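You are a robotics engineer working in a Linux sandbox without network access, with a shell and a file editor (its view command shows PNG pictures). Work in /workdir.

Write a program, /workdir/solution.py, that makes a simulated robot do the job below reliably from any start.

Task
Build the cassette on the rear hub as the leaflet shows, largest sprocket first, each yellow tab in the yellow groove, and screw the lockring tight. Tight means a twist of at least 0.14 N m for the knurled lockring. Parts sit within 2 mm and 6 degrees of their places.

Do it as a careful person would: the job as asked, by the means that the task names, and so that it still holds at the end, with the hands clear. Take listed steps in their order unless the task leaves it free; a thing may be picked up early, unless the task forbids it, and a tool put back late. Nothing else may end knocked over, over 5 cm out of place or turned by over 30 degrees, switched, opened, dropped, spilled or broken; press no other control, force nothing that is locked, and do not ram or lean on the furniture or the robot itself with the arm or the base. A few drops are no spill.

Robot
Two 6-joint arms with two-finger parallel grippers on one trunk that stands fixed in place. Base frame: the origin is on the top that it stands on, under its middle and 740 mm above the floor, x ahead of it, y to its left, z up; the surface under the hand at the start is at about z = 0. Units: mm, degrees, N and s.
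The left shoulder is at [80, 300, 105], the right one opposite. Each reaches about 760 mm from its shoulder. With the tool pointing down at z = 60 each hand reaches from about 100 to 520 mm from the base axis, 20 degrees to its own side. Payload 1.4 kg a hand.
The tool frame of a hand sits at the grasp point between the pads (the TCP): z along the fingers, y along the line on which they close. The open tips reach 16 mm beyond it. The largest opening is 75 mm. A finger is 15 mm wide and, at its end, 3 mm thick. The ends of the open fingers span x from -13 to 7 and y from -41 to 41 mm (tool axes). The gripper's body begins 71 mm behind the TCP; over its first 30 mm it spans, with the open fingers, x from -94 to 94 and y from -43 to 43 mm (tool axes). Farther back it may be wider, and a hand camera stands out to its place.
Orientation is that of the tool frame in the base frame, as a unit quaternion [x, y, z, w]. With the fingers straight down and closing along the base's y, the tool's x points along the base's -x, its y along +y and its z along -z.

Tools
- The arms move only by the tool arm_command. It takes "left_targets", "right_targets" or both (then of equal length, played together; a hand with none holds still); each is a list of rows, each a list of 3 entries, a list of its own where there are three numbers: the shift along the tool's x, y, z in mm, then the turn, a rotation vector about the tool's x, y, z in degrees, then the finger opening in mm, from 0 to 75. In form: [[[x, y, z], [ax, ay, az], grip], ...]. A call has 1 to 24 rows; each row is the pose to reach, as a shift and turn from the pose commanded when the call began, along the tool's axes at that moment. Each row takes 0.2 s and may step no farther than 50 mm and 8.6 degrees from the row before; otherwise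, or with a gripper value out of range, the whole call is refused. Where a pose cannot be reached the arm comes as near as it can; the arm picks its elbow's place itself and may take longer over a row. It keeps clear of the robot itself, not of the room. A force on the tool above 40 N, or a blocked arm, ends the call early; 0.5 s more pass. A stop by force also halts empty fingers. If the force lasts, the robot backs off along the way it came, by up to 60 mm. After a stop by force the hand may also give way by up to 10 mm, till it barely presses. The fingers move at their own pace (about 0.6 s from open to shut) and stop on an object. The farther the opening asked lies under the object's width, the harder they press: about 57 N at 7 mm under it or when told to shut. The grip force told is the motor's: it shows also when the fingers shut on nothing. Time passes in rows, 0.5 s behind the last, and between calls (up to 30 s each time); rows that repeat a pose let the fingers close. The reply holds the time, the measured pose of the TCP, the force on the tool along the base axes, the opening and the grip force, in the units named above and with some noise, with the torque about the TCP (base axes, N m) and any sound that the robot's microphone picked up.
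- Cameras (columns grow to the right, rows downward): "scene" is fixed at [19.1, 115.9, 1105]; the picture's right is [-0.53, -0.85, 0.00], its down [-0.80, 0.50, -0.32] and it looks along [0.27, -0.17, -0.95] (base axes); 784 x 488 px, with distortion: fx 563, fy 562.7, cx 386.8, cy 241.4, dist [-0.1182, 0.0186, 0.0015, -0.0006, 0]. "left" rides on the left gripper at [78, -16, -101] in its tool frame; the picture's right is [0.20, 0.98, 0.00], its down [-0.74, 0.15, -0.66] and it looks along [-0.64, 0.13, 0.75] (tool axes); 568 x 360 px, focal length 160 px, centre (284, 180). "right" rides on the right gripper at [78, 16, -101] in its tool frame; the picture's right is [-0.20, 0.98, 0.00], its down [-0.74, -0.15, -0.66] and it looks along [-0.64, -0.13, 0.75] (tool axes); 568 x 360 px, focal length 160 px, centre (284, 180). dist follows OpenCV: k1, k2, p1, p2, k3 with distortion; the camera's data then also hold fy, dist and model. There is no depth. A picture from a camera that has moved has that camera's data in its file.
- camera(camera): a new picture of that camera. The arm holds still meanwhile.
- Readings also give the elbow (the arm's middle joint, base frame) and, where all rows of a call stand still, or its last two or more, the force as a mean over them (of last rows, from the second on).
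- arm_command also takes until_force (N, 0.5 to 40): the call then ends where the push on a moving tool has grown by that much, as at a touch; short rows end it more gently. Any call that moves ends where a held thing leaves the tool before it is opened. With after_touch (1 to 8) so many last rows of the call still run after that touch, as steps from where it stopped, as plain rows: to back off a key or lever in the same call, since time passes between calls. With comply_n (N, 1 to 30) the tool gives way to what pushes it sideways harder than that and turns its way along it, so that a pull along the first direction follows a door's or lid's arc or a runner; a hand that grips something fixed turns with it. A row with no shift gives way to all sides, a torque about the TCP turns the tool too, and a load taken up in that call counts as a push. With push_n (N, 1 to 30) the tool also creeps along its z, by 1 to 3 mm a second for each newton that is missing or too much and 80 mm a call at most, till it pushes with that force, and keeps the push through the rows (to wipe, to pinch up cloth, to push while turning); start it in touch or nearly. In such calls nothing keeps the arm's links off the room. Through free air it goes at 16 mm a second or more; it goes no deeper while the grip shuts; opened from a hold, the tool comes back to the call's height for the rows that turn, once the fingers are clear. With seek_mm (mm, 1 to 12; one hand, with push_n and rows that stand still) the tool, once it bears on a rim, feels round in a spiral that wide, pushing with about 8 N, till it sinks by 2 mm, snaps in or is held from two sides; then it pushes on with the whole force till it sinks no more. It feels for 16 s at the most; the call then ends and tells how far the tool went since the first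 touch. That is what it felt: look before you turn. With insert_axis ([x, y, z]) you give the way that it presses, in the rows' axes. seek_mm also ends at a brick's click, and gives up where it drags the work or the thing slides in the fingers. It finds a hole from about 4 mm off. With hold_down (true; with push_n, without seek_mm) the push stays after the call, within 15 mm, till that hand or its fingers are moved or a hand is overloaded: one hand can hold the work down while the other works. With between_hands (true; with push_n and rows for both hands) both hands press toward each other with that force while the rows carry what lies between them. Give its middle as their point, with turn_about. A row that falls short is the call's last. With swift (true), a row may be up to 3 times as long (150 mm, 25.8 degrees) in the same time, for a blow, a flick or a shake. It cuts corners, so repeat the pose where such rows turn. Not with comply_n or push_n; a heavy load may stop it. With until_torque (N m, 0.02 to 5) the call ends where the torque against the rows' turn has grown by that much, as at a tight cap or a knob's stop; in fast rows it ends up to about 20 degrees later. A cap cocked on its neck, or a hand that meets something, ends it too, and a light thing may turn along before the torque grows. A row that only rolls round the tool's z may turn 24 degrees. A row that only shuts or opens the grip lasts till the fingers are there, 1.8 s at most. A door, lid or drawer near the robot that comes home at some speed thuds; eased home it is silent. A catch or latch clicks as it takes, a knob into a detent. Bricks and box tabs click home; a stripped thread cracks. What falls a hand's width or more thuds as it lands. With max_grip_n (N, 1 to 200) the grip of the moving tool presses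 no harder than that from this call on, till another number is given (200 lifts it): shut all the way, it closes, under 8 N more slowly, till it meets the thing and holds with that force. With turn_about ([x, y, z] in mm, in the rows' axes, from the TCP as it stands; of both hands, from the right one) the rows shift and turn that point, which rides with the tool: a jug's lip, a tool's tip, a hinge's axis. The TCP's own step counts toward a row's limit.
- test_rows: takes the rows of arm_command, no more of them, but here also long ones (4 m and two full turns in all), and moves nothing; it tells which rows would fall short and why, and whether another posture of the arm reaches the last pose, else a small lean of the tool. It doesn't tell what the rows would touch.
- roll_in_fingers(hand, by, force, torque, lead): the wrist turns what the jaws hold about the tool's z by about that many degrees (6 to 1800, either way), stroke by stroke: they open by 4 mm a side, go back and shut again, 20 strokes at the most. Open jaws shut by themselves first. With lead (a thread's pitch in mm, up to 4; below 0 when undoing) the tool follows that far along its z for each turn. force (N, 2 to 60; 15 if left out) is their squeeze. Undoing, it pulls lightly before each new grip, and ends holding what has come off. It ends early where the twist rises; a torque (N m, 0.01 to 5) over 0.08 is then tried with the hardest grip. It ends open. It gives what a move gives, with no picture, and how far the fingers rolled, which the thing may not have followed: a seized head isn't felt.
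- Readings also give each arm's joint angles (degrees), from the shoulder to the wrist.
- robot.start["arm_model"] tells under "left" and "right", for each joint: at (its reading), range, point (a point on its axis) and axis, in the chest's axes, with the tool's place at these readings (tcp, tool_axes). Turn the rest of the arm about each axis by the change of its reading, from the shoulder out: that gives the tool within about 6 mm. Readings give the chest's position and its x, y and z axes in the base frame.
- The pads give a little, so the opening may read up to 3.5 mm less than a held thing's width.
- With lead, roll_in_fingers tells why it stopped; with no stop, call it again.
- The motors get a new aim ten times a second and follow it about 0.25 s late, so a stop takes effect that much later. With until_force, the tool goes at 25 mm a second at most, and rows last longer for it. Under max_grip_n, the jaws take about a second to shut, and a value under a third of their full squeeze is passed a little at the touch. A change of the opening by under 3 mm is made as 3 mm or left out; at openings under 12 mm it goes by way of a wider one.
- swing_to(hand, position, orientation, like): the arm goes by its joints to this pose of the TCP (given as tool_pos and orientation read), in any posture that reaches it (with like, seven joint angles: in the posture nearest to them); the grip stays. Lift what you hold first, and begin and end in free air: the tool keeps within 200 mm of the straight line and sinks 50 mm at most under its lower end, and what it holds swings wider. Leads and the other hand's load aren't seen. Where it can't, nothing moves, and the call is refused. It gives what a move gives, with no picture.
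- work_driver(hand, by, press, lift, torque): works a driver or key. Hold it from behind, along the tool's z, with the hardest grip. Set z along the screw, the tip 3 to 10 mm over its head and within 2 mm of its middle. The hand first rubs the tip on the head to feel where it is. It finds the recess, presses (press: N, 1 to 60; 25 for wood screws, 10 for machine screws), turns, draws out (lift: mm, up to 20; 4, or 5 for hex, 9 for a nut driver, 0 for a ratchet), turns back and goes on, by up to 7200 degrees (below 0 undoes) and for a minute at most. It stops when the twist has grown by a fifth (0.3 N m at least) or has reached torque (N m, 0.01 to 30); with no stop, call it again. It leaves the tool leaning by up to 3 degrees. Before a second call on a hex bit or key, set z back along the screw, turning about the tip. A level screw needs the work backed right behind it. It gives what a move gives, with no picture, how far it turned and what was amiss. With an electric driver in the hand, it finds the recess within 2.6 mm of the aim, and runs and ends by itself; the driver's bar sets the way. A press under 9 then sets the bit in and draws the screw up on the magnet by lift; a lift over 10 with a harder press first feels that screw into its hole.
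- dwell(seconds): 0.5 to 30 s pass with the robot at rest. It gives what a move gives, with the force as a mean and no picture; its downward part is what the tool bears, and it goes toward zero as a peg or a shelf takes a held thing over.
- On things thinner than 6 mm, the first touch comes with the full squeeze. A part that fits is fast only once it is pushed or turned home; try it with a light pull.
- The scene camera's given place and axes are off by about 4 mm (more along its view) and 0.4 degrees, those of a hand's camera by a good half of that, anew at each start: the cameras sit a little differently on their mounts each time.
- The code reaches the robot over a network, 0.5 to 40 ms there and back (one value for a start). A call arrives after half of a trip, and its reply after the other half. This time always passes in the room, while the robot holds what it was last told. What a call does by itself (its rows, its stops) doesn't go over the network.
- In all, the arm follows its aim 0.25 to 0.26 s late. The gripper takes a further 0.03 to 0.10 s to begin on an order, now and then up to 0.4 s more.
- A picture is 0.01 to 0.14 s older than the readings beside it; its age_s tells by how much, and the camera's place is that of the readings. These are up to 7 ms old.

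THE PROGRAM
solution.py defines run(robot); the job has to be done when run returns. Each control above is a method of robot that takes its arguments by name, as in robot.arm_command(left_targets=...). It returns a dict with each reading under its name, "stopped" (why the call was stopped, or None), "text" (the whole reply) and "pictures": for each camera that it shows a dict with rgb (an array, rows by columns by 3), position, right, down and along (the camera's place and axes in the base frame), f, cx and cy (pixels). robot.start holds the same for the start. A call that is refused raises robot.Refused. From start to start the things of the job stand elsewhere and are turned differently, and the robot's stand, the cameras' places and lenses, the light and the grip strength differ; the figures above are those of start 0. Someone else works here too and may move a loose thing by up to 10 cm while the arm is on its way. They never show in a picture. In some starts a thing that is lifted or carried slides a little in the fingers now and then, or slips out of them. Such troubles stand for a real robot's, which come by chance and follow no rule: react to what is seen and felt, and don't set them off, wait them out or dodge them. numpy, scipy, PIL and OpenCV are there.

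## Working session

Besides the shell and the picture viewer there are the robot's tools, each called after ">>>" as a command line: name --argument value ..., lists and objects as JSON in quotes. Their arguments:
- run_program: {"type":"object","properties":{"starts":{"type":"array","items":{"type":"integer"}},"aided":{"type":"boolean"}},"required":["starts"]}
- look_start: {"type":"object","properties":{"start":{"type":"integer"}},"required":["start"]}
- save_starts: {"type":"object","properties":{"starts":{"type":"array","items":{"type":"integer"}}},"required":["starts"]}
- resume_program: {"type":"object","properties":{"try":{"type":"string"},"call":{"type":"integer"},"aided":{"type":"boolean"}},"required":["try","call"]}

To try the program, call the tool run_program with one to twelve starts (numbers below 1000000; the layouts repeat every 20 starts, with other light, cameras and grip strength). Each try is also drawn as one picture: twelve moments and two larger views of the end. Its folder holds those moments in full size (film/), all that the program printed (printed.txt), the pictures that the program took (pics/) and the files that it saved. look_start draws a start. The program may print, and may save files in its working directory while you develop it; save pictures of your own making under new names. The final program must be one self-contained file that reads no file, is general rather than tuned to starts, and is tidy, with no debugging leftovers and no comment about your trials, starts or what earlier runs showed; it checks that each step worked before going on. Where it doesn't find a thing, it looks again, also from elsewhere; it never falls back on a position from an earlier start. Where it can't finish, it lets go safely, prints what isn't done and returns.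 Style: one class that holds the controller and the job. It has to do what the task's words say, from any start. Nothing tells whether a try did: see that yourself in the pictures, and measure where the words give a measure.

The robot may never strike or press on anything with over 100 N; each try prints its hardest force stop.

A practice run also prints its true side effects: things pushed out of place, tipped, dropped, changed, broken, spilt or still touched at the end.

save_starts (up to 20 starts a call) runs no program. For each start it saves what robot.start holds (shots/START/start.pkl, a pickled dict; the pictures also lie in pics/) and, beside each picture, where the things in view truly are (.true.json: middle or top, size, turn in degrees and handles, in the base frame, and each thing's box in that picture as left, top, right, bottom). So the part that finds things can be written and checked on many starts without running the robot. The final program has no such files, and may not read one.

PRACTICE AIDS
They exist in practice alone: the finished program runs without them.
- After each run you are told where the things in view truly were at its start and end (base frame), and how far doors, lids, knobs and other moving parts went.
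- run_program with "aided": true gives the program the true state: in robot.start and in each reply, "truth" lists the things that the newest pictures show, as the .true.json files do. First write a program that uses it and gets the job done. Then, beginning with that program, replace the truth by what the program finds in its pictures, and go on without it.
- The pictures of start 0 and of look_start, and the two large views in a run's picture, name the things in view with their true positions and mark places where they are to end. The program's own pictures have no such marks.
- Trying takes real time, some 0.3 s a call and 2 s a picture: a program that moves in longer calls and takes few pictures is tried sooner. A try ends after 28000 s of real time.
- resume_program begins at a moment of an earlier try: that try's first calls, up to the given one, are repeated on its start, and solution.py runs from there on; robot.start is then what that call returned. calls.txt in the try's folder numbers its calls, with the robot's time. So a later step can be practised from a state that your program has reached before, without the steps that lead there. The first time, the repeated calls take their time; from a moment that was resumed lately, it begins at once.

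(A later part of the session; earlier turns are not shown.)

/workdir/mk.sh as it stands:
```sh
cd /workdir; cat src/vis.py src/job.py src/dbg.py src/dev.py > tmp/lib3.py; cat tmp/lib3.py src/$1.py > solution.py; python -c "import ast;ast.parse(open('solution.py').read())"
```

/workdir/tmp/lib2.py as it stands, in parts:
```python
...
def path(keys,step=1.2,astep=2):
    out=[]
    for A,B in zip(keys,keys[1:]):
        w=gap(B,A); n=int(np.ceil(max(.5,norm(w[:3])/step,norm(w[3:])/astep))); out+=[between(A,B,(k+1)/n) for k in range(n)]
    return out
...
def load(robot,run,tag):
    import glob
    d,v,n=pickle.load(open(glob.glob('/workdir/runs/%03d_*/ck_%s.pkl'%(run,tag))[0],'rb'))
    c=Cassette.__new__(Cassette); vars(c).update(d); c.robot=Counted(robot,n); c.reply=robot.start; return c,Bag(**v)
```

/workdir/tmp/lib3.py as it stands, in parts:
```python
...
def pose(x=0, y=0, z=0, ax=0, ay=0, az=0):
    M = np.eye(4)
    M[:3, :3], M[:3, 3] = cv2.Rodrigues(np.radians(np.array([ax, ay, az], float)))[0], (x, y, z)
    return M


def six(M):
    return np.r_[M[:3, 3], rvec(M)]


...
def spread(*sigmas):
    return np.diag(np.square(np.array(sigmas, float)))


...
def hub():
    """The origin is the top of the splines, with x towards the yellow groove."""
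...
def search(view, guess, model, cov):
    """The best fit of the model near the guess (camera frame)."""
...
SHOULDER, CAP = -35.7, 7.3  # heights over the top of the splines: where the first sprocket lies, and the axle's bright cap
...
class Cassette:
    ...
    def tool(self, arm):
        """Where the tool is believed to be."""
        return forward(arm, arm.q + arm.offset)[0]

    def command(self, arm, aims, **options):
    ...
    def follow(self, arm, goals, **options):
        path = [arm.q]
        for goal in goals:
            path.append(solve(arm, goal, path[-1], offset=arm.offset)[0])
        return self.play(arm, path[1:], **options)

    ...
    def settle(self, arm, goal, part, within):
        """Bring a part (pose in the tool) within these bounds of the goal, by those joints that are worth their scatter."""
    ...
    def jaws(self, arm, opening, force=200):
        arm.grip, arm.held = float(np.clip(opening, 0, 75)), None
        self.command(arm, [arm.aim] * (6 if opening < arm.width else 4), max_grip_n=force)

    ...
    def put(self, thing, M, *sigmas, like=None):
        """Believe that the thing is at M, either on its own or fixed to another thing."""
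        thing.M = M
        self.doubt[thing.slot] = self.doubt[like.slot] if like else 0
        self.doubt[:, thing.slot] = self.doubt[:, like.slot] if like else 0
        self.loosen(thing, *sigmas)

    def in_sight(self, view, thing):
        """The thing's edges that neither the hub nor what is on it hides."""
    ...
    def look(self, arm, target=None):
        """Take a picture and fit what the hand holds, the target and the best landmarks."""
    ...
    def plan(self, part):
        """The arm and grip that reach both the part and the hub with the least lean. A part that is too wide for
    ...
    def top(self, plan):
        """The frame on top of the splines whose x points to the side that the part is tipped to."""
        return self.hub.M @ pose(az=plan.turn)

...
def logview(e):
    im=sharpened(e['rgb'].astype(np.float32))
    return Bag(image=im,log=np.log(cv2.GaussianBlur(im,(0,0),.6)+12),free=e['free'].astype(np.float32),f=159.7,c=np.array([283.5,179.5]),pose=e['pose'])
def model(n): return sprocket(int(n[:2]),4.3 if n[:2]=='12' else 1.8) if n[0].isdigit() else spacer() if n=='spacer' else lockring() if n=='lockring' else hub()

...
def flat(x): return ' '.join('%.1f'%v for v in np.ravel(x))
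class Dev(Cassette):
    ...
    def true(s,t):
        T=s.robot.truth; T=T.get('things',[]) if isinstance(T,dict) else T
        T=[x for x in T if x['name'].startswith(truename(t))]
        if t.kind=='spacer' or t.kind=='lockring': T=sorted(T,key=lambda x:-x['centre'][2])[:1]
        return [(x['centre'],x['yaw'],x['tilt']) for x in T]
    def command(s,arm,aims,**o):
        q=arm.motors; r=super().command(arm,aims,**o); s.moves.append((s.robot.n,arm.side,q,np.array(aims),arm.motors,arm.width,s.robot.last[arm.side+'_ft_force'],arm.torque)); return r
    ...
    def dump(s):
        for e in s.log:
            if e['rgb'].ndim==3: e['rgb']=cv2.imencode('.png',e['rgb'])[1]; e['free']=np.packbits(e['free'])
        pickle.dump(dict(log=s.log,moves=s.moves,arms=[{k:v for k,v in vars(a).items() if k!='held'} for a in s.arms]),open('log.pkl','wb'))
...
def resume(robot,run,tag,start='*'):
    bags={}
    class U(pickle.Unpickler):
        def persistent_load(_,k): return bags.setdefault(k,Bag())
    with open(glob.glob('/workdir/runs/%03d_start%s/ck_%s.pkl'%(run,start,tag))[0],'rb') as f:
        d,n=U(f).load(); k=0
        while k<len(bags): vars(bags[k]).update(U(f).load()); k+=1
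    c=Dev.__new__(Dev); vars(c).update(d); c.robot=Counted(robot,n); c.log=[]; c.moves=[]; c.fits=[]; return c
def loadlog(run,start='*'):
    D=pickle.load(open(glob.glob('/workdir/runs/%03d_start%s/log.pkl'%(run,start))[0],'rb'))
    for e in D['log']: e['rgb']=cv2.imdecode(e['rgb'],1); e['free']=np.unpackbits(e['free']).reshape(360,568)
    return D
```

View /workdir/tmp/a.png

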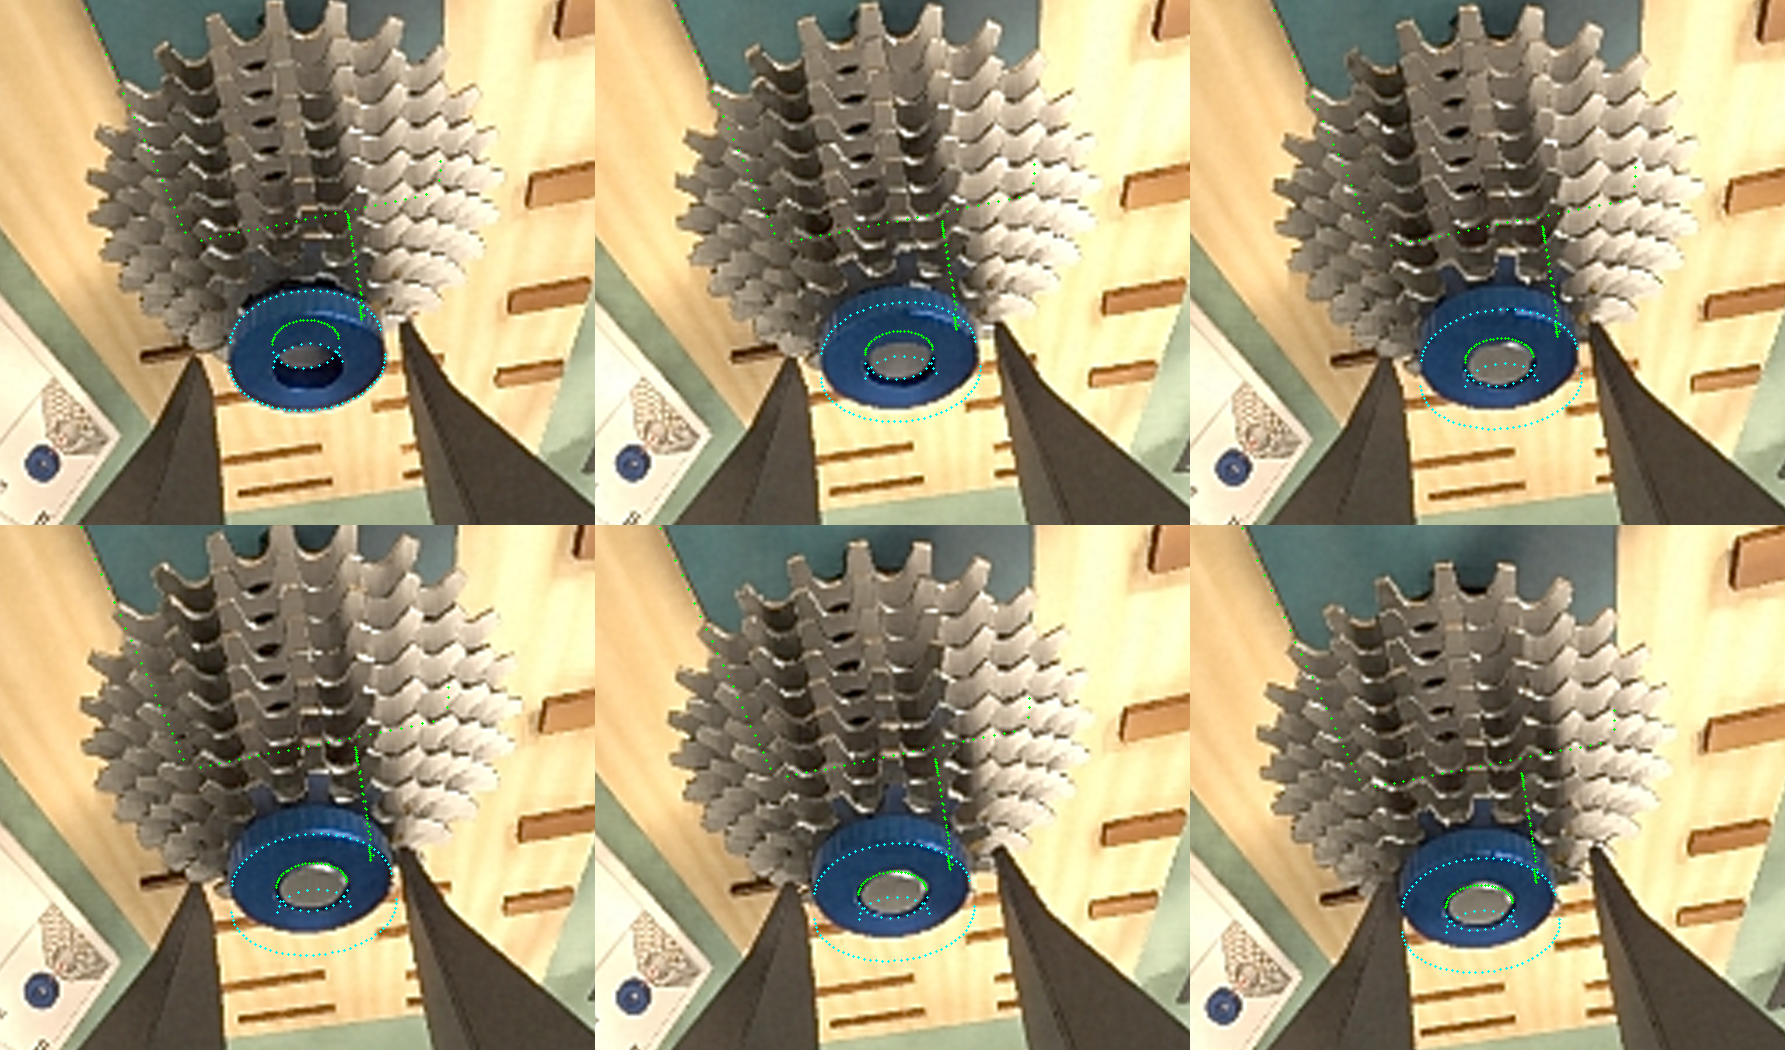

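```bash
cd /workdir && cat > tmp/lk.py <<'E'
import sys; sys.path.insert(0,'tmp')
from lib3 import *
D=loadlog(int(sys.argv[1]),sys.argv[2]); a,b=map(int,sys.argv[3].split(':'))
for n,side,q,aims,mot,w,F,T in D['moves']:
    if a<=n<b: print(n,len(aims),'J6 %.1f->%.1f aim %.1f'%(q[5],mot[5],aims[-1][5]),'w',w,'F',flat(F),'T',T)
E
python tmp/lk.py 48 4 725:780
```

```text
725 6 J6 -39.7->-40.1 aim -40.2 w 37.5 F -1.4 -0.1 -0.5 T [0.03 0.   0.03]
726 13 J6 -40.1->39.1 aim 39.5 w 36.8 F -1.4 -0.1 0.3 T [0.14 0.02 0.02]
727 4 J6 39.1->39.4 aim 39.5 w 49.9 F -0.4 -0.9 -0.8 T [-0.01  0.02  0.  ]
728 13 J6 39.4->-40.0 aim -40.6 w 49.9 F -0.8 -1.2 -0.9 T [ 0.03 -0.03 -0.01]
730 6 J6 -40.0->-40.4 aim -40.6 w 37.7 F -1.4 -2.0 -0.2 T [ 0.02 -0.1  -0.02]
731 14 J6 -40.4->39.2 aim 39.6 w 36.8 F -2.0 -1.7 1.3 T [0.09 0.04 0.02]
732 4 J6 39.2->39.2 aim 39.6 w 49.7 F 0.7 0.0 0.8 T [0.03 0.04 0.05]
733 13 J6 39.2->-40.1 aim -40.3 w 49.7 F -0.6 -0.3 -1.0 T [ 0.01  0.02 -0.01]
735 6 J6 -40.1->-40.0 aim -40.3 w 37.5 F -1.9 -1.6 0.3 T [ 0.01 -0.03 -0.01]
736 13 J6 -40.0->39.1 aim 39.4 w 36.8 F -1.2 -0.4 1.9 T [0.03 0.09 0.11]
737 4 J6 39.1->39.3 aim 39.4 w 49.9 F -0.4 -1.5 -2.2 T [0.01 0.04 0.  ]
738 13 J6 39.3->-40.0 aim -40.4 w 49.9 F -2.1 -1.1 -0.7 T [ 0.02 -0.01 -0.05]
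740 6 J6 -40.0->-40.0 aim -40.4 w 37.5 F -1.0 -1.0 0.6 T [ 0.04  0.   -0.01]
741 13 J6 -40.0->39.2 aim 39.2 w 37.0 F -0.4 -1.8 0.3 T [0.04 0.04 0.02]
742 4 J6 39.2->39.4 aim 39.2 w 50.1 F -0.4 -0.2 -0.6 T [0.01 0.   0.01]
743 13 J6 39.4->-40.2 aim -40.5 w 50.1 F 0.0 -0.1 0.8 T [ 0.02 -0.01 -0.04]
745 6 J6 -40.2->-40.1 aim -40.5 w 38.0 F 0.6 0.3 1.7 T [ 0.04  0.   -0.01]
746 13 J6 -40.1->32.4 aim 38.9 w 8.7 F -1.1 0.2 -0.8 T [ 0.01  0.02 -0.02]
747 4 J6 32.4->32.5 aim 32.4 w 49.9 F -0.3 0.9 0.5 T [0.01 0.01 0.04]
748 13 J6 32.5->-40.0 aim -40.3 w 49.9 F -2.2 -1.6 -2.3 T [ 0.04 -0.01 -0.03]
750 3 J6 -40.0->-39.8 aim -40.1 w 49.9 F 1.3 1.4 0.7 T [-0.02 -0.03  0.03]
751 3 J6 -39.8->-40.0 aim -40.2 w 49.9 F 0.5 -0.6 -0.2 T [ 0.02 -0.05  0.01]
752 1 J6 -40.0->-40.0 aim -40.0 w 49.9 F -1.2 0.2 -1.2 T [0.02 0.   0.  ]
753 6 J6 -40.0->-39.9 aim -40.0 w 38.0 F -1.1 0.6 -1.5 T [0.01 0.01 0.04]
754 13 J6 -39.9->24.7 aim 39.1 w 20.7 F 0.8 -0.7 -0.4 T [0.02 0.03 0.  ]
755 4 J6 24.7->24.8 aim 24.7 w 49.7 F -0.8 -0.7 -0.8 T [-0.01  0.07  0.03]
756 14 J6 24.8->-40.0 aim -40.2 w 49.7 F -0.8 0.1 0.1 T [ 0.01  0.   -0.02]
758 3 J6 -40.0->-39.9 aim -40.0 w 49.7 F 1.6 1.7 1.0 T [0.01 0.   0.03]
759 3 J6 -39.9->-39.9 aim -39.9 w 49.7 F -0.1 0.0 0.2 T [-0.02 -0.02  0.  ]
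760 1 J6 -39.9->-39.8 aim -39.9 w 49.7 F 1.2 1.2 1.6 T [ 0.01 -0.02  0.01]
761 3 J6 -39.8->-40.0 aim -40.1 w 49.7 F -0.5 -1.5 -0.7 T [-0.03  0.01 -0.04]
762 1 J6 -40.0->-40.0 aim -40.0 w 49.7 F 0.9 0.9 0.2 T [0.02 0.02 0.  ]
763 6 J6 -40.0->-40.0 aim -40.0 w 38.0 F 1.0 0.6 1.4 T [ 0.01  0.03 -0.03]
764 13 J6 -40.0->39.0 aim 39.2 w 37.0 F -0.3 -0.3 -0.2 T [0.02 0.02 0.01]
765 4 J6 39.0->39.0 aim 39.2 w 50.1 F -0.2 -1.0 0.7 T [0.03 0.   0.02]
766 13 J6 39.0->-39.9 aim -40.2 w 50.1 F -1.4 -2.0 -1.3 T [ 0.04 -0.01  0.  ]
768 6 J6 -39.9->-39.9 aim -40.2 w 38.0 F -2.2 -1.7 0.6 T [ 0.04 -0.15 -0.06]
769 13 J6 -39.9->39.3 aim 39.3 w 37.0 F -1.2 -1.3 -1.0 T [0.11 0.01 0.  ]
770 4 J6 39.3->39.3 aim 39.3 w 50.1 F -0.7 -1.2 -0.8 T [0.05 0.   0.  ]
771 13 J6 39.3->-39.7 aim -40.1 w 50.1 F -1.0 -0.3 -1.6 T [ 0.02 -0.03 -0.02]
773 6 J6 -39.7->-39.8 aim -40.1 w 38.0 F -1.7 -1.0 0.3 T [0.   0.02 0.05]
774 13 J6 -39.8->34.1 aim 38.9 w 0.0 F -0.6 -1.7 -0.7 T [ 0.   -0.02  0.01]
775 4 J6 34.1->34.1 aim 34.1 w 50.1 F -0.4 1.0 0.3 T [0.   0.02 0.  ]
776 13 J6 34.1->-39.8 aim -40.2 w 50.1 F -1.7 -1.1 -1.6 T [-0.02 -0.03 -0.01]
778 3 J6 -39.8->-39.9 aim -40.0 w 50.1 F 0.8 0.1 0.2 T [ 0.   -0.03 -0.02]
779 1 J6 -39.9->-40.0 aim -40.0 w 50.1 F 0.6 1.0 1.0 T [ 0.02  0.05 -0.02]
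```

```bash
cd /workdir && cat > src/y12.py <<'E'
def run(robot):
    c=resume(robot,48,'lock2',4); plan=c.plan_; arm=plan.arm; part=plan.part
    try:
        def at(a,dz=0): return c.top(plan)@pose(z=8.2+dz,az=a)@inv(plan.frame)@plan.grip
        c.put(part,c.hub.M@pose(z=8.2),.2,.2,.5,.2,.2,1,like=c.hub)
        for force in (20,35,200,200):
            c.follow(arm,[at(20)]); c.look(arm,part); c.settle(arm,at(20),np.eye(4),(1.5,1.5,.7,2,2,4)); c.look(arm,part)
            print('force',force,'e',flat(six(inv(at(20))@c.tool(arm))),'z%.1f'%(inv(c.hub.M)@part.M)[2,3],c.true(part)[0][:2])
            c.jaws(arm,0,force)
            for k in range(5):
                q=arm.motors[5]
                c.command(arm,[arm.aim+np.eye(6)[5]*2])
                r=c.robot.last; c.look(arm,part)
                print('  w',arm.width,'ff',r[arm.side+'_finger_force'],'T',arm.torque,'J6 %.1f lag %.1f'%(arm.motors[5]-q,(arm.aim-arm.motors)[5]),'F',flat(r[arm.side+'_ft_force']),c.true(part)[0][:2],c.true(c.hub)[0][1],[l for l in r['text'].split('\n') if 'sound' in l or 'hear' in l])
            c.jaws(arm,50)
        print(r['text'])
        c.look(arm,part); print(c.true(part),c.true(c.hub),c.true(c.parts[0]))
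    except Trouble as e: print('TROUBLE',e)
    finally: c.dump()
E
sh mk.sh y12
```

```text
(no output)
```

>>> resume_program --try "runs/048_start4" --call 748 --aided true

```text
start 4: the program ran to its end; ended at 1148 s after 73 calls; force stops 0; side effects: none; picture: runs/049_start4/film.png
truly, at the start (base frame, mm): twenty eight tooth sprocket middle [375.0, 285.0, 17.0], turned -82.0 degrees; cassette spacer middle [176.0, 194.0, 17.0], turned -90.0 degrees; twenty six tooth sprocket middle [378.0, -348.0, 17.0], turned -104.0 degrees; cassette spacer middle [176.0, 119.0, 17.0], turned -90.0 degrees; twenty four tooth sprocket middle [385.0, 140.0, 17.0], turned -85.0 degrees; cassette spacer middle [176.0, 44.0, 17.0], turned -90.0 degrees; twenty two tooth sprocket middle [388.0, -210.0, 17.0], turned -73.0 degrees; cassette spacer middle [176.0, -31.0, 17.0], turned -90.0 degrees; twenty tooth sprocket middle [235.0, 300.0, 17.0], turned -99.0 degrees; cassette spacer middle [176.0, -106.0, 17.0], turned -90.0 degrees; eighteen tooth sprocket middle [245.0, -365.0, 17.0], turned -78.0 degrees; cassette spacer middle [176.0, -181.0, 17.0], turned -90.0 degrees; sixteen tooth sprocket middle [260.0, 185.0, 17.0], turned -96.0 degrees; cassette spacer middle [176.0, -256.0, 17.0], turned -90.0 degrees; fourteen tooth sprocket middle [270.0, -258.0, 17.0], turned -106.0 degrees; twelve tooth sprocket middle [270.0, 92.0, 18.0], turned -80.0 degrees
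truly, at the end (base frame, mm): twenty eight tooth sprocket middle [301.0, -30.0, 106.0], turned -96.0 degrees; twenty six tooth sprocket middle [301.0, -30.0, 110.0], turned -95.0 degrees; twenty four tooth sprocket middle [301.0, -30.0, 114.0], turned -95.0 degrees; twenty two tooth sprocket middle [301.0, -29.0, 119.0], turned -95.0 degrees; twenty tooth sprocket middle [301.0, -30.0, 123.0], turned -95.0 degrees; eighteen tooth sprocket middle [301.0, -30.0, 127.0], turned -95.0 degrees; sixteen tooth sprocket middle [301.0, -29.0, 131.0], turned -95.0 degrees; fourteen tooth sprocket middle [301.0, -30.0, 136.0], turned -95.0 degrees; twelve tooth sprocket middle [301.0, -30.0, 139.0], turned -95.0 degrees; knurled lockring middle [301.0, -30.0, 144.0], turned 110.0 degrees; rear hub middle [301.0, -30.0, 79.0], turned -95.0 degrees; cassette board middle [301.0, -30.0, 8.0], turned -90.0 degrees; cassette leaflet middle [577.0, -7.0, 133.0], turned -91.0 degrees
F 1.8 -1.1 -0.3 ([302.0, -30.0, 144.0], 115.0) -90.0 []
  w 37.7 ff 33.8 T [ 0.02 -0.04  0.4 ] J6 2.0 lag 3.5 F 0.0 -0.3 0.5 ([302.0, -30.0, 144.0], 115.0) -90.0 []
  w 37.7 ff 34.5 T [-0.04  0.03  0.45] J6 1.6 lag 3.9 F 1.4 -1.2 0.3 ([302.0, -30.0, 144.0], 115.0) -90.0 []
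  w 38.0 ff 35.1 T [-0.06 -0.06  0.39] J6 2.6 lag 3.3 F 1.6 -0.3 0.7 ([302.0, -30.0, 144.0], 115.0) -90.0 []
force 200 e -0.8 -1.0 0.2 0.3 -0.1 -0.0 z8.4 ([302.0, -30.0, 144.0], 115.0)
  w 37.3 ff 56.1 T [-0.06 -0.01  0.26] J6 0.2 lag 2.0 F 0.6 0.2 1.1 ([302.0, -30.0, 144.0], 115.0) -90.0 []
  w 37.3 ff 55.8 T [0.11 0.16 0.6 ] J6 0.1 lag 3.9 F 0.3 -3.5 0.2 ([302.0, -30.0, 144.0], 115.0) -90.0 []
  w 37.3 ff 56.1 T [-0.1  -0.18  0.7 ] J6 0.5 lag 5.4 F 1.1 0.2 -0.8 ([302.0, -30.0, 144.0], 115.0) -90.0 []
  w 37.3 ff 56.2 T [-0.07 -0.22  0.83] J6 1.8 lag 5.6 F 0.5 -1.3 -0.4 ([302.0, -30.0, 144.0], 113.0) -92.0 []
  w 37.5 ff 56.4 T [-0.05 -0.1   0.83] J6 1.9 lag 5.7 F -0.2 -2.1 0.0 ([302.0, -30.0, 144.0], 113.0) -92.0 []
force 200 e 0.3 0.7 0.6 -0.2 -0.1 -0.2 z8.4 ([301.0, -30.0, 144.0], 113.0)
  w 37.3 ff 55.5 T [0.02 0.02 0.28] J6 0.2 lag 2.0 F 0.3 -0.7 0.1 ([301.0, -30.0, 144.0], 113.0) -92.0 []
  w 37.3 ff 56.1 T [-0.01  0.01  0.58] J6 0.2 lag 3.8 F 1.8 0.0 0.8 ([301.0, -30.0, 144.0], 113.0) -92.0 []
  w 37.3 ff 56.4 T [-0.02 -0.05  0.81] J6 0.3 lag 5.5 F 1.8 -1.0 0.5 ([301.0, -30.0, 144.0], 112.0) -93.0 []
  w 37.3 ff 55.9 T [-0.09 -0.24  0.73] J6 2.1 lag 5.4 F 0.0 -2.0 0.2 ([301.0, -30.0, 144.0], 111.0) -94.0 []
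  w 37.3 ff 56.5 T [-0.21 -0.26  0.74] J6 1.7 lag 5.7 F 1.5 -0.5 -0.4 ([301.0, -30.0, 144.0], 110.0) -95.0 []
clock: 1146.9
left_tool_pos: [237.0, 415.4, 201.6]
left_orientation: [-0.297, 0.952, 0.013, 0.071]
left_ft_force: [-0.3, 0.5, -0.8]
left_wrist_torque: [-0.01, -0.03, 0.0]
left_width: 60.5
left_finger_force: 0.1
left_joint angles: [-34.0, -8.4, 0.0, 93.9, 86.3, 89.0, 0.7]
left_elbow: [43.9, 289.0, 365.9]
right_tool_pos: [298.0, -17.2, 166.4]
right_orientation: [-0.528, 0.832, 0.072, 0.157]
right_ft_force: [1.5, -0.5, -0.4]
right_wrist_torque: [-0.21, -0.26, 0.74]
right_width: 37.3
right_finger_force: 56.5
right_joint angles: [50.5, 13.2, 0.0, 80.3, 66.8, 87.8, -13.9]
right_elbow: [110.9, -238.0, 362.2]
right joints allow a turn about the tool's z of: [130.0, -110.0]
chest position: [-0.2, -0.1, 105.2]
chest axes: [[1.0, 0.0, 0.0], [0.0, 1.0, 0.0], [0.0, 0.0, 1.0]]
[([301.0, -30.0, 144.0], 110.0, 0)] [([301.0, -30.0, 79.0], -95.0, 0)] [([301.0, -30.0, 106.0], -96.0, 0)]
```

```bash
cd /workdir && cat runs/049_start4/printed.txt | head -16
```

```text
force 20 e -0.0 -0.8 0.3 -0.1 -0.1 0.5 z8.4 ([302.0, -30.0, 144.0], 115.0)
  w 37.7 ff 16.9 T [-0.05 -0.08  0.23] J6 0.4 lag 1.6 F -0.4 -2.6 0.2 ([302.0, -30.0, 144.0], 115.0) -90.0 []
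  w 38.0 ff 17.5 T [-0.01  0.02  0.25] J6 1.4 lag 2.1 F 1.3 -0.1 -0.8 ([302.0, -30.0, 144.0], 115.0) -90.0 []
  w 38.0 ff 17.5 T [0.   0.01 0.23] J6 1.6 lag 2.5 F 1.5 -1.0 1.0 ([302.0, -30.0, 144.0], 115.0) -90.0 []
  w 38.2 ff 18.2 T [ 0.01 -0.01  0.18] J6 2.5 lag 2.0 F 1.5 0.3 0.6 ([302.0, -30.0, 144.0], 115.0) -90.0 []
  w 38.2 ff 19.1 T [-0.01  0.01  0.16] J6 1.9 lag 2.1 F 2.4 0.4 -0.1 ([302.0, -30.0, 144.0], 115.0) -90.0 []
force 35 e -1.0 -0.1 -0.1 -0.1 -0.3 0.1 z8.4 ([302.0, -30.0, 144.0], 115.0)
  w 37.5 ff 32.5 T [ 0.02 -0.03  0.3 ] J6 0.3 lag 1.9 F 0.4 -0.4 -0.7 ([302.0, -30.0, 144.0], 115.0) -90.0 []
  w 37.5 ff 33.0 T [-0.02 -0.06  0.53] J6 0.4 lag 3.5 F 1.8 -1.1 -0.3 ([302.0, -30.0, 144.0], 115.0) -90.0 []
  w 37.7 ff 33.8 T [ 0.02 -0.04  0.4 ] J6 2.0 lag 3.5 F 0.0 -0.3 0.5 ([302.0, -30.0, 144.0], 115.0) -90.0 []
  w 37.7 ff 34.5 T [-0.04  0.03  0.45] J6 1.6 lag 3.9 F 1.4 -1.2 0.3 ([302.0, -30.0, 144.0], 115.0) -90.0 []
  w 38.0 ff 35.1 T [-0.06 -0.06  0.39] J6 2.6 lag 3.3 F 1.6 -0.3 0.7 ([302.0, -30.0, 144.0], 115.0) -90.0 []
force 200 e -0.8 -1.0 0.2 0.3 -0.1 -0.0 z8.4 ([302.0, -30.0, 144.0], 115.0)
  w 37.3 ff 56.1 T [-0.06 -0.01  0.26] J6 0.2 lag 2.0 F 0.6 0.2 1.1 ([302.0, -30.0, 144.0], 115.0) -90.0 []
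  w 37.3 ff 55.8 T [0.11 0.16 0.6 ] J6 0.1 lag 3.9 F 0.3 -3.5 0.2 ([302.0, -30.0, 144.0], 115.0) -90.0 []
  w 37.3 ff 56.1 T [-0.1  -0.18  0.7 ] J6 0.5 lag 5.4 F 1.1 0.2 -0.8 ([302.0, -30.0, 144.0], 115.0) -90.0 []
```

```bash
cd /workdir
cat tmp/o2.py; ls shots | head -30; python - <<'E'
import json,glob
for s in (0,1,2,4,5,13):
    T=json.load(open(glob.glob('/workdir/shots/%d/pics/*scene.true.json'%s)[0]))
    T=T['things'] if isinstance(T,dict) else T
    print(s,[(t['name'][:14],t.get('centre') or t.get('middle'),t['size']) for t in T if 'lock' in t['name'] or 'hub' in t['name'] or 'board' in t['name']])
E
```

```text
import sys; sys.path.insert(0,'tmp')
from lib3 import *
class R:
    Refused=Exception
    def __init__(s,k): s.start=pickle.load(open('shots/%d/start.pkl'%k,'rb'))
B={28:(425,185,-82),26:(428,-448,-104),24:(435,40,-85),22:(438,-310,-73),20:(285,200,-99),18:(295,-465,-78),16:(310,85,-96),14:(320,-358,-106),12:(320,-8,-80)}
c=Dev(Counted(R(0))); c.allowed=lambda p:True; print(c.arms[0].limits.T)
for sx,sy in ((0,0),(0,50),(0,100),(0,150),(-50,-50),(-50,100)):
    c.hub.M=pose(350+sx,-130+sy,140.8,az=180); k=0
    for t in c.parts:
        if t.kind=='sprocket': x,y,a=B[int(t.name[:2])]; t.M=pose(x+sx,y+sy,t.rest,az=a-90)
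        elif t.kind=='spacer': t.M=pose(226+sx,94-75*k+sy,t.rest); k+=1
        else: t.M=pose(328+sx,-266+sy,t.rest)
    print(sx,sy,*['%s:%s'%(t.name[:2],p and '%s%d,%d'%(p.arm.side[0],p.lean,p.at)) for t in c.parts if t.kind!='spacer' for p in [c.plan(t)]])
0
1
10
11
12
13
14
15
16
17
18
19
2
3
4
5
6
7
8
9
0 []
1 []
2 []
4 []
5 []
13 [('knurled lockri', [241.0, -278.0, 15.0], [39.0, 37.0, 12.0]), ('rear hub', [300.0, -180.0, 79.0], [120.0, 120.0, 141.0])]
```

```bash
cd /workdir && cp src/job.py old/job_048.py && cat > tmp/sv.py <<'E'
import sys; sys.path.insert(0,'tmp')
from lib3 import *
# seat verification offline: sv.py run start
L=loadlog(int(sys.argv[1]),sys.argv[2])['log']
c=Dev.__new__(Dev); c.hub=hub()
rel=[i for i,e in enumerate(L) if e['tag'].startswith('rel')]
order=[]
for t in range(28,14,-2): order+=['%d-'%t,'spacer']
order+=['14-','12-']
for i in rel:
    e=L[i]; v=logview(e); c.hub.M=e['things'][0][1]; c.stack=[]
    for n,s in e['stack']: p=model(n); p.seat=s; c.stack.append(p)
    out=[]
    for k in (0,1,2):   # the true part, and parts that are not there yet
        if len(c.stack)>=16: break
        p=model(order[len(c.stack)]); p.seat=(c.stack[-1].seat if c.stack else SHOULDER)+p.thick; p.M=c.hub.M@pose(z=p.seat)
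        f=search(v,inv(v.pose)@p.M,c.in_sight(v,p),spread(.4,.4,2,1,1,1.5))
        out.append('%s %.2f [%s]'%(p.name[:2],f.score,flat(f.step[:5]))); c.stack.append(p)
    print(i,*out,sep=' | ')
E
python tmp/sv.py 43 4; python tmp/sv.py 43 1; python tmp/sv.py 43 6
```

```text
16 | sp -0.04 [0.0 -0.0 -0.1 0.0 -0.0] | 26 0.39 [0.0 -0.1 -1.1 -0.5 0.6] | sp 0.01 [-0.0 -0.0 -0.6 -0.0 0.0]
24 | 26 0.46 [-0.3 0.1 1.5 -1.5 -1.1] | sp 0.97 [-0.0 -0.5 -4.5 0.1 0.2] | 24 0.32 [0.1 0.1 -0.3 0.0 -0.4]
32 | sp -0.02 [-0.0 0.0 0.0 0.0 -0.0] | 24 0.28 [-0.1 0.3 -1.5 -0.5 1.8] | sp -0.02 [-0.0 -0.0 0.3 0.0 -0.0]
40 | 24 0.40 [0.0 0.3 1.3 -1.7 -0.9] | sp 0.97 [0.3 -0.2 -4.0 0.2 0.2] | 22 0.24 [-0.4 -0.4 -0.3 -0.4 0.1]
48 | sp 0.00 [-0.0 0.0 0.5 -0.0 -0.0] | 22 0.32 [0.0 -0.5 -2.3 1.2 1.3] | sp 0.04 [-0.1 -0.0 0.0 -0.0 0.0]
56 | 22 0.34 [-0.2 -0.1 1.5 -0.8 1.2] | sp 0.96 [0.3 0.0 -4.1 0.2 0.1] | 20 0.27 [-0.1 0.2 4.1 -0.1 -1.0]
68 | sp -0.02 [-0.0 0.0 -0.2 0.0 0.0] | 20 0.28 [0.1 0.3 -2.7 -1.2 1.2] | sp -0.02 [-0.0 0.0 0.0 0.0 0.0]
76 | 20 0.38 [0.2 -0.3 2.8 -0.2 0.6] | sp 0.99 [0.3 -0.0 -4.2 -0.1 0.2] | 18 0.27 [-0.0 -0.2 2.9 0.1 0.4]
84 | sp -0.01 [0.0 -0.0 -0.2 0.0 0.0] | 18 0.38 [-0.0 -0.2 -0.5 0.7 1.1] | sp -0.01 [0.0 -0.0 -0.1 0.0 0.0]
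92 | 18 0.33 [-0.2 -0.0 2.7 0.0 0.7] | sp 1.00 [0.4 -0.0 -3.5 -0.3 0.1] | 16 0.32 [-0.0 0.3 -5.0 -0.0 -0.0]
100 | sp -0.02 [0.0 0.0 -0.3 -0.0 0.0] | 16 0.21 [-0.0 0.1 -1.0 0.0 0.4] | sp -0.00 [0.0 0.0 -0.4 -0.0 0.0]
108 | 16 0.26 [-0.1 0.0 2.6 0.2 1.0] | sp 0.88 [0.2 0.2 -3.9 -0.1 0.1] | 14 0.29 [-0.2 -0.1 3.6 0.1 0.1]
118 | sp -0.02 [-0.0 0.0 0.8 -0.0 -0.0] | 14 0.33 [-0.3 -0.2 6.0 0.0 0.3] | 12 0.39 [-0.1 0.1 0.9 0.1 0.1]
126 | 14 0.32 [-0.3 -0.1 4.4 0.1 0.5] | 12 0.43 [-0.3 0.1 3.1 0.1 0.4]
134 | 12 0.43 [-0.1 0.0 1.6 -0.1 -0.0]
142
20 | sp 0.01 [-0.0 0.1 0.8 -0.0 -0.0] | 26 0.37 [-0.5 -0.2 -1.1 -0.7 0.6] | sp 0.04 [-0.0 -0.0 -0.1 0.0 -0.0]
28 | 26 0.44 [-0.0 0.2 0.9 -0.9 -0.7] | sp 0.99 [-0.1 -0.5 -4.1 0.2 0.2] | 24 0.30 [0.3 0.4 0.1 0.1 -0.2]
```

```bash
cd /workdir && sed -i "s/for n,s in e\['stack'\]: p=model/for n,s in e['stack'][:-1]: p=model/; s/for k in (0,1,2):/for k in (0,):/" tmp/sv.py && python tmp/sv.py 43 4; python tmp/sv.py 43 1; python tmp/sv.py 43 3;  python tmp/sv.py 42 1
```

```text
16 | 28 0.89 [-0.0 -0.8 -0.3 -0.0 -0.0]
24 | sp 0.96 [-0.2 -0.3 -0.8 0.0 0.1]
32 | 26 0.71 [0.2 0.3 -0.2 -0.7 0.2]
40 | sp 0.97 [0.1 -0.0 -0.3 0.1 0.0]
48 | 24 0.70 [-0.1 -0.6 -0.0 0.1 -0.0]
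56 | sp 0.96 [0.2 0.2 -0.3 0.1 -0.1]
68 | 22 0.72 [-0.0 0.2 -0.2 -0.3 0.3]
76 | sp 0.99 [0.1 -0.1 -0.4 0.0 -0.0]
84 | 20 0.71 [-0.0 -0.3 0.2 0.2 0.2]
92 | sp 1.00 [0.2 -0.2 0.1 -0.2 -0.0]
100 | 18 0.71 [-0.0 0.2 -0.4 -0.2 0.3]
108 | sp 0.99 [0.1 0.0 -0.4 0.0 -0.0]
118 | 16 0.61 [-0.0 0.1 0.1 -0.3 -0.2]
126 | sp 0.89 [0.1 -0.1 -0.4 0.1 0.2]
134 | 14 0.68 [-0.0 -0.3 -0.1 -0.0 0.0]
142 | 12 0.79 [-0.5 0.2 4.1 -0.0 -1.1]
20 | 28 0.88 [0.1 -0.9 -0.0 0.2 -0.1]
28 | sp 0.99 [-0.2 -0.3 -0.4 0.1 0.1]
18 | 28 0.74 [-0.5 0.1 -1.2 0.2 0.0]
26 | sp 1.00 [-0.1 -0.1 -0.1 0.0 0.0]
```

```bash
cd /workdir && python - <<'E'
import sys; sys.path.insert(0,'tmp')
from lib3 import *
L=loadlog(42,'5')['log']; T=L[-1]['truth']; T=T['things'] if isinstance(T,dict) else T
print(T[0]); print([t for t in T if 'hub' in t['name'] or 'board' in t['name'] or 'leaf' in t['name']])
E
cat runs/043_start4/printed.txt | cut -c1-260 | head -12; cat runs/043_start6/printed.txt runs/043_start3/printed.txt runs/043_start1/printed.txt| cut -c1-400; cat src/y2.py
```

```text
{'name': 'twenty eight tooth sprocket', 'centre': [425.0, 234.0, 17.0], 'size': [116.0, 118.0, 2.0], 'yaw': -81.0, 'tilt': 0, 'foot_top_z': [16.0, 18.0]}
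[]
# 32 28-tooth sprocket ('left', 14, 30) 369.8 285.4 17.8
 grip w-1.6 p1.4; hooked -0.4 -1.2 0.8 -0.6 6.6 0.8 p1.2; released 16 [([300.0, -30.0, 106.0], -90.0, 0)] want 106.0
# 59 spacer ('left', 14, 0) 170.3 197.1 18.5
 grip w-1.4 p2.0; hooked 0.2 -0.0 -8.4 0.2 0.8 -0.1 p2.1; released 24 [([300.0, -30.0, 108.0], -144.0, 0)] want 108.2
# 94 26-tooth sprocket ('right', 14, -30) 363.7 -351.7 17.8
 grip w-1.4 p1.5; hooked -0.2 -0.1 0.7 0.3 7.0 0.1 p1.1; released 32 [([300.0, -30.0, 110.0], -90.0, 0)] want 110.3
# 123 spacer ('left', 14, -40) 168.6 121.2 18.5
 grip w-1.4 p3.1; hooked 0.6 0.3 -6.9 -0.3 0.4 -0.2 p3.0; released 40 [([300.0, -31.0, 112.0], -104.0, 0)] want 112.5
# 155 24-tooth sprocket ('left', 14, 30) 378.4 137.8 17.9
 grip w-1.2 p1.7; hooked -0.6 -1.3 1.3 -0.6 6.5 1.1 p1.6; released 48 [([300.0, -30.0, 115.0], -90.0, 0)] want 114.6
# 183 spacer ('left', 14, -40) 167.9 45.7 18.5
 grip w-1.4 p2.5; hooked 0.3 0.0 -6.5 -0.4 -0.2 -0.3 p2.5; released 56 [([300.0, -31.0, 117.0], -105.0, 0)] want 116.8
# 29 28-tooth sprocket ('left', 20, 40) 422.6 238.0 17.8
 grip w-1.2 p0.2;the grip was not good
# 42 28-tooth sprocket ('left', 20, 40) 423.7 236.9 17.9
 grip w-0.6 p1.1; hooked 1.2 -0.4 -0.0 0.1 6.3 0.0 p-1.6;  STOP 77 stopped in row 4 (left hand): the held thing left the tool; the commanded pose is now the measured one
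it slipped out of the fingers
lost
TROUBLE lost
# 32 28-tooth sprocket ('left', 30, 40) 425.3 174.3 17.8
 grip w-1.0 p0.9; hooked 0.5 0.8 0.9 -5.8 5.0 0.6 p-0.2; hooked 0.1 -0.1 -0.5 -0.1 6.4 -0.5 p-0.3; released 18 [([350.0, -130.0, 106.0], -90.0, 0)] want 106.0
# 84 spacer ('right', 14, 40) 223.0 90.2 18.5
 grip w-1.4 p3.1; hooked 0.6 -0.2 -6.0 0.3 -0.1 0.1 p3.3; released 26 [([350.0, -131.0, 108.0], -99.0, 0)] want 108.2
# 125 26-tooth sprocket ('right', 14, -60) 407.1 -463.4 17.8
 grip w-1.1 p2.5; hooked -1.2 -0.0 2.0 -0.5 7.0 -0.5 p2.1; hooked -2.5 0.1 2.2 0.7 6.7 -0.8 p2.3; hooked -3.4 0.0 2.3 -0.4 7.2 -0.4 p2.1; hooked -3.4 -0.1 2.5 -0.1 6.8 -0.6 p2.3; hooked -3.0 0.5 2.3 -0.1 6.7 -0.4 p2.3;hook
TROUBLE hook
# 48 28-tooth sprocket ('left', 14, 30) 422.6 287.4 17.8
 grip w-1.7 p1.4; hooked -0.3 -1.0 0.8 -0.5 6.7 0.5 p0.8; released 20 [([350.0, -30.0, 106.0], -90.0, 0)] want 106.0
# 80 spacer ('left', 14, -20) 225.1 195.8 18.5
 grip w-1.4 p2.2; hooked 0.2 -0.3 -7.8 0.1 0.8 -0.0 p2.2; released 28 [([350.0, -30.0, 108.0], -119.0, 0)] want 108.2
lost
TROUBLE lost
def run(robot):
    c=Dev(Counted(robot)); c.verbose=0
    try: c.build(); c.save('end')
    except Trouble as e: print('TROUBLE',e)
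    finally: c.dump()
```

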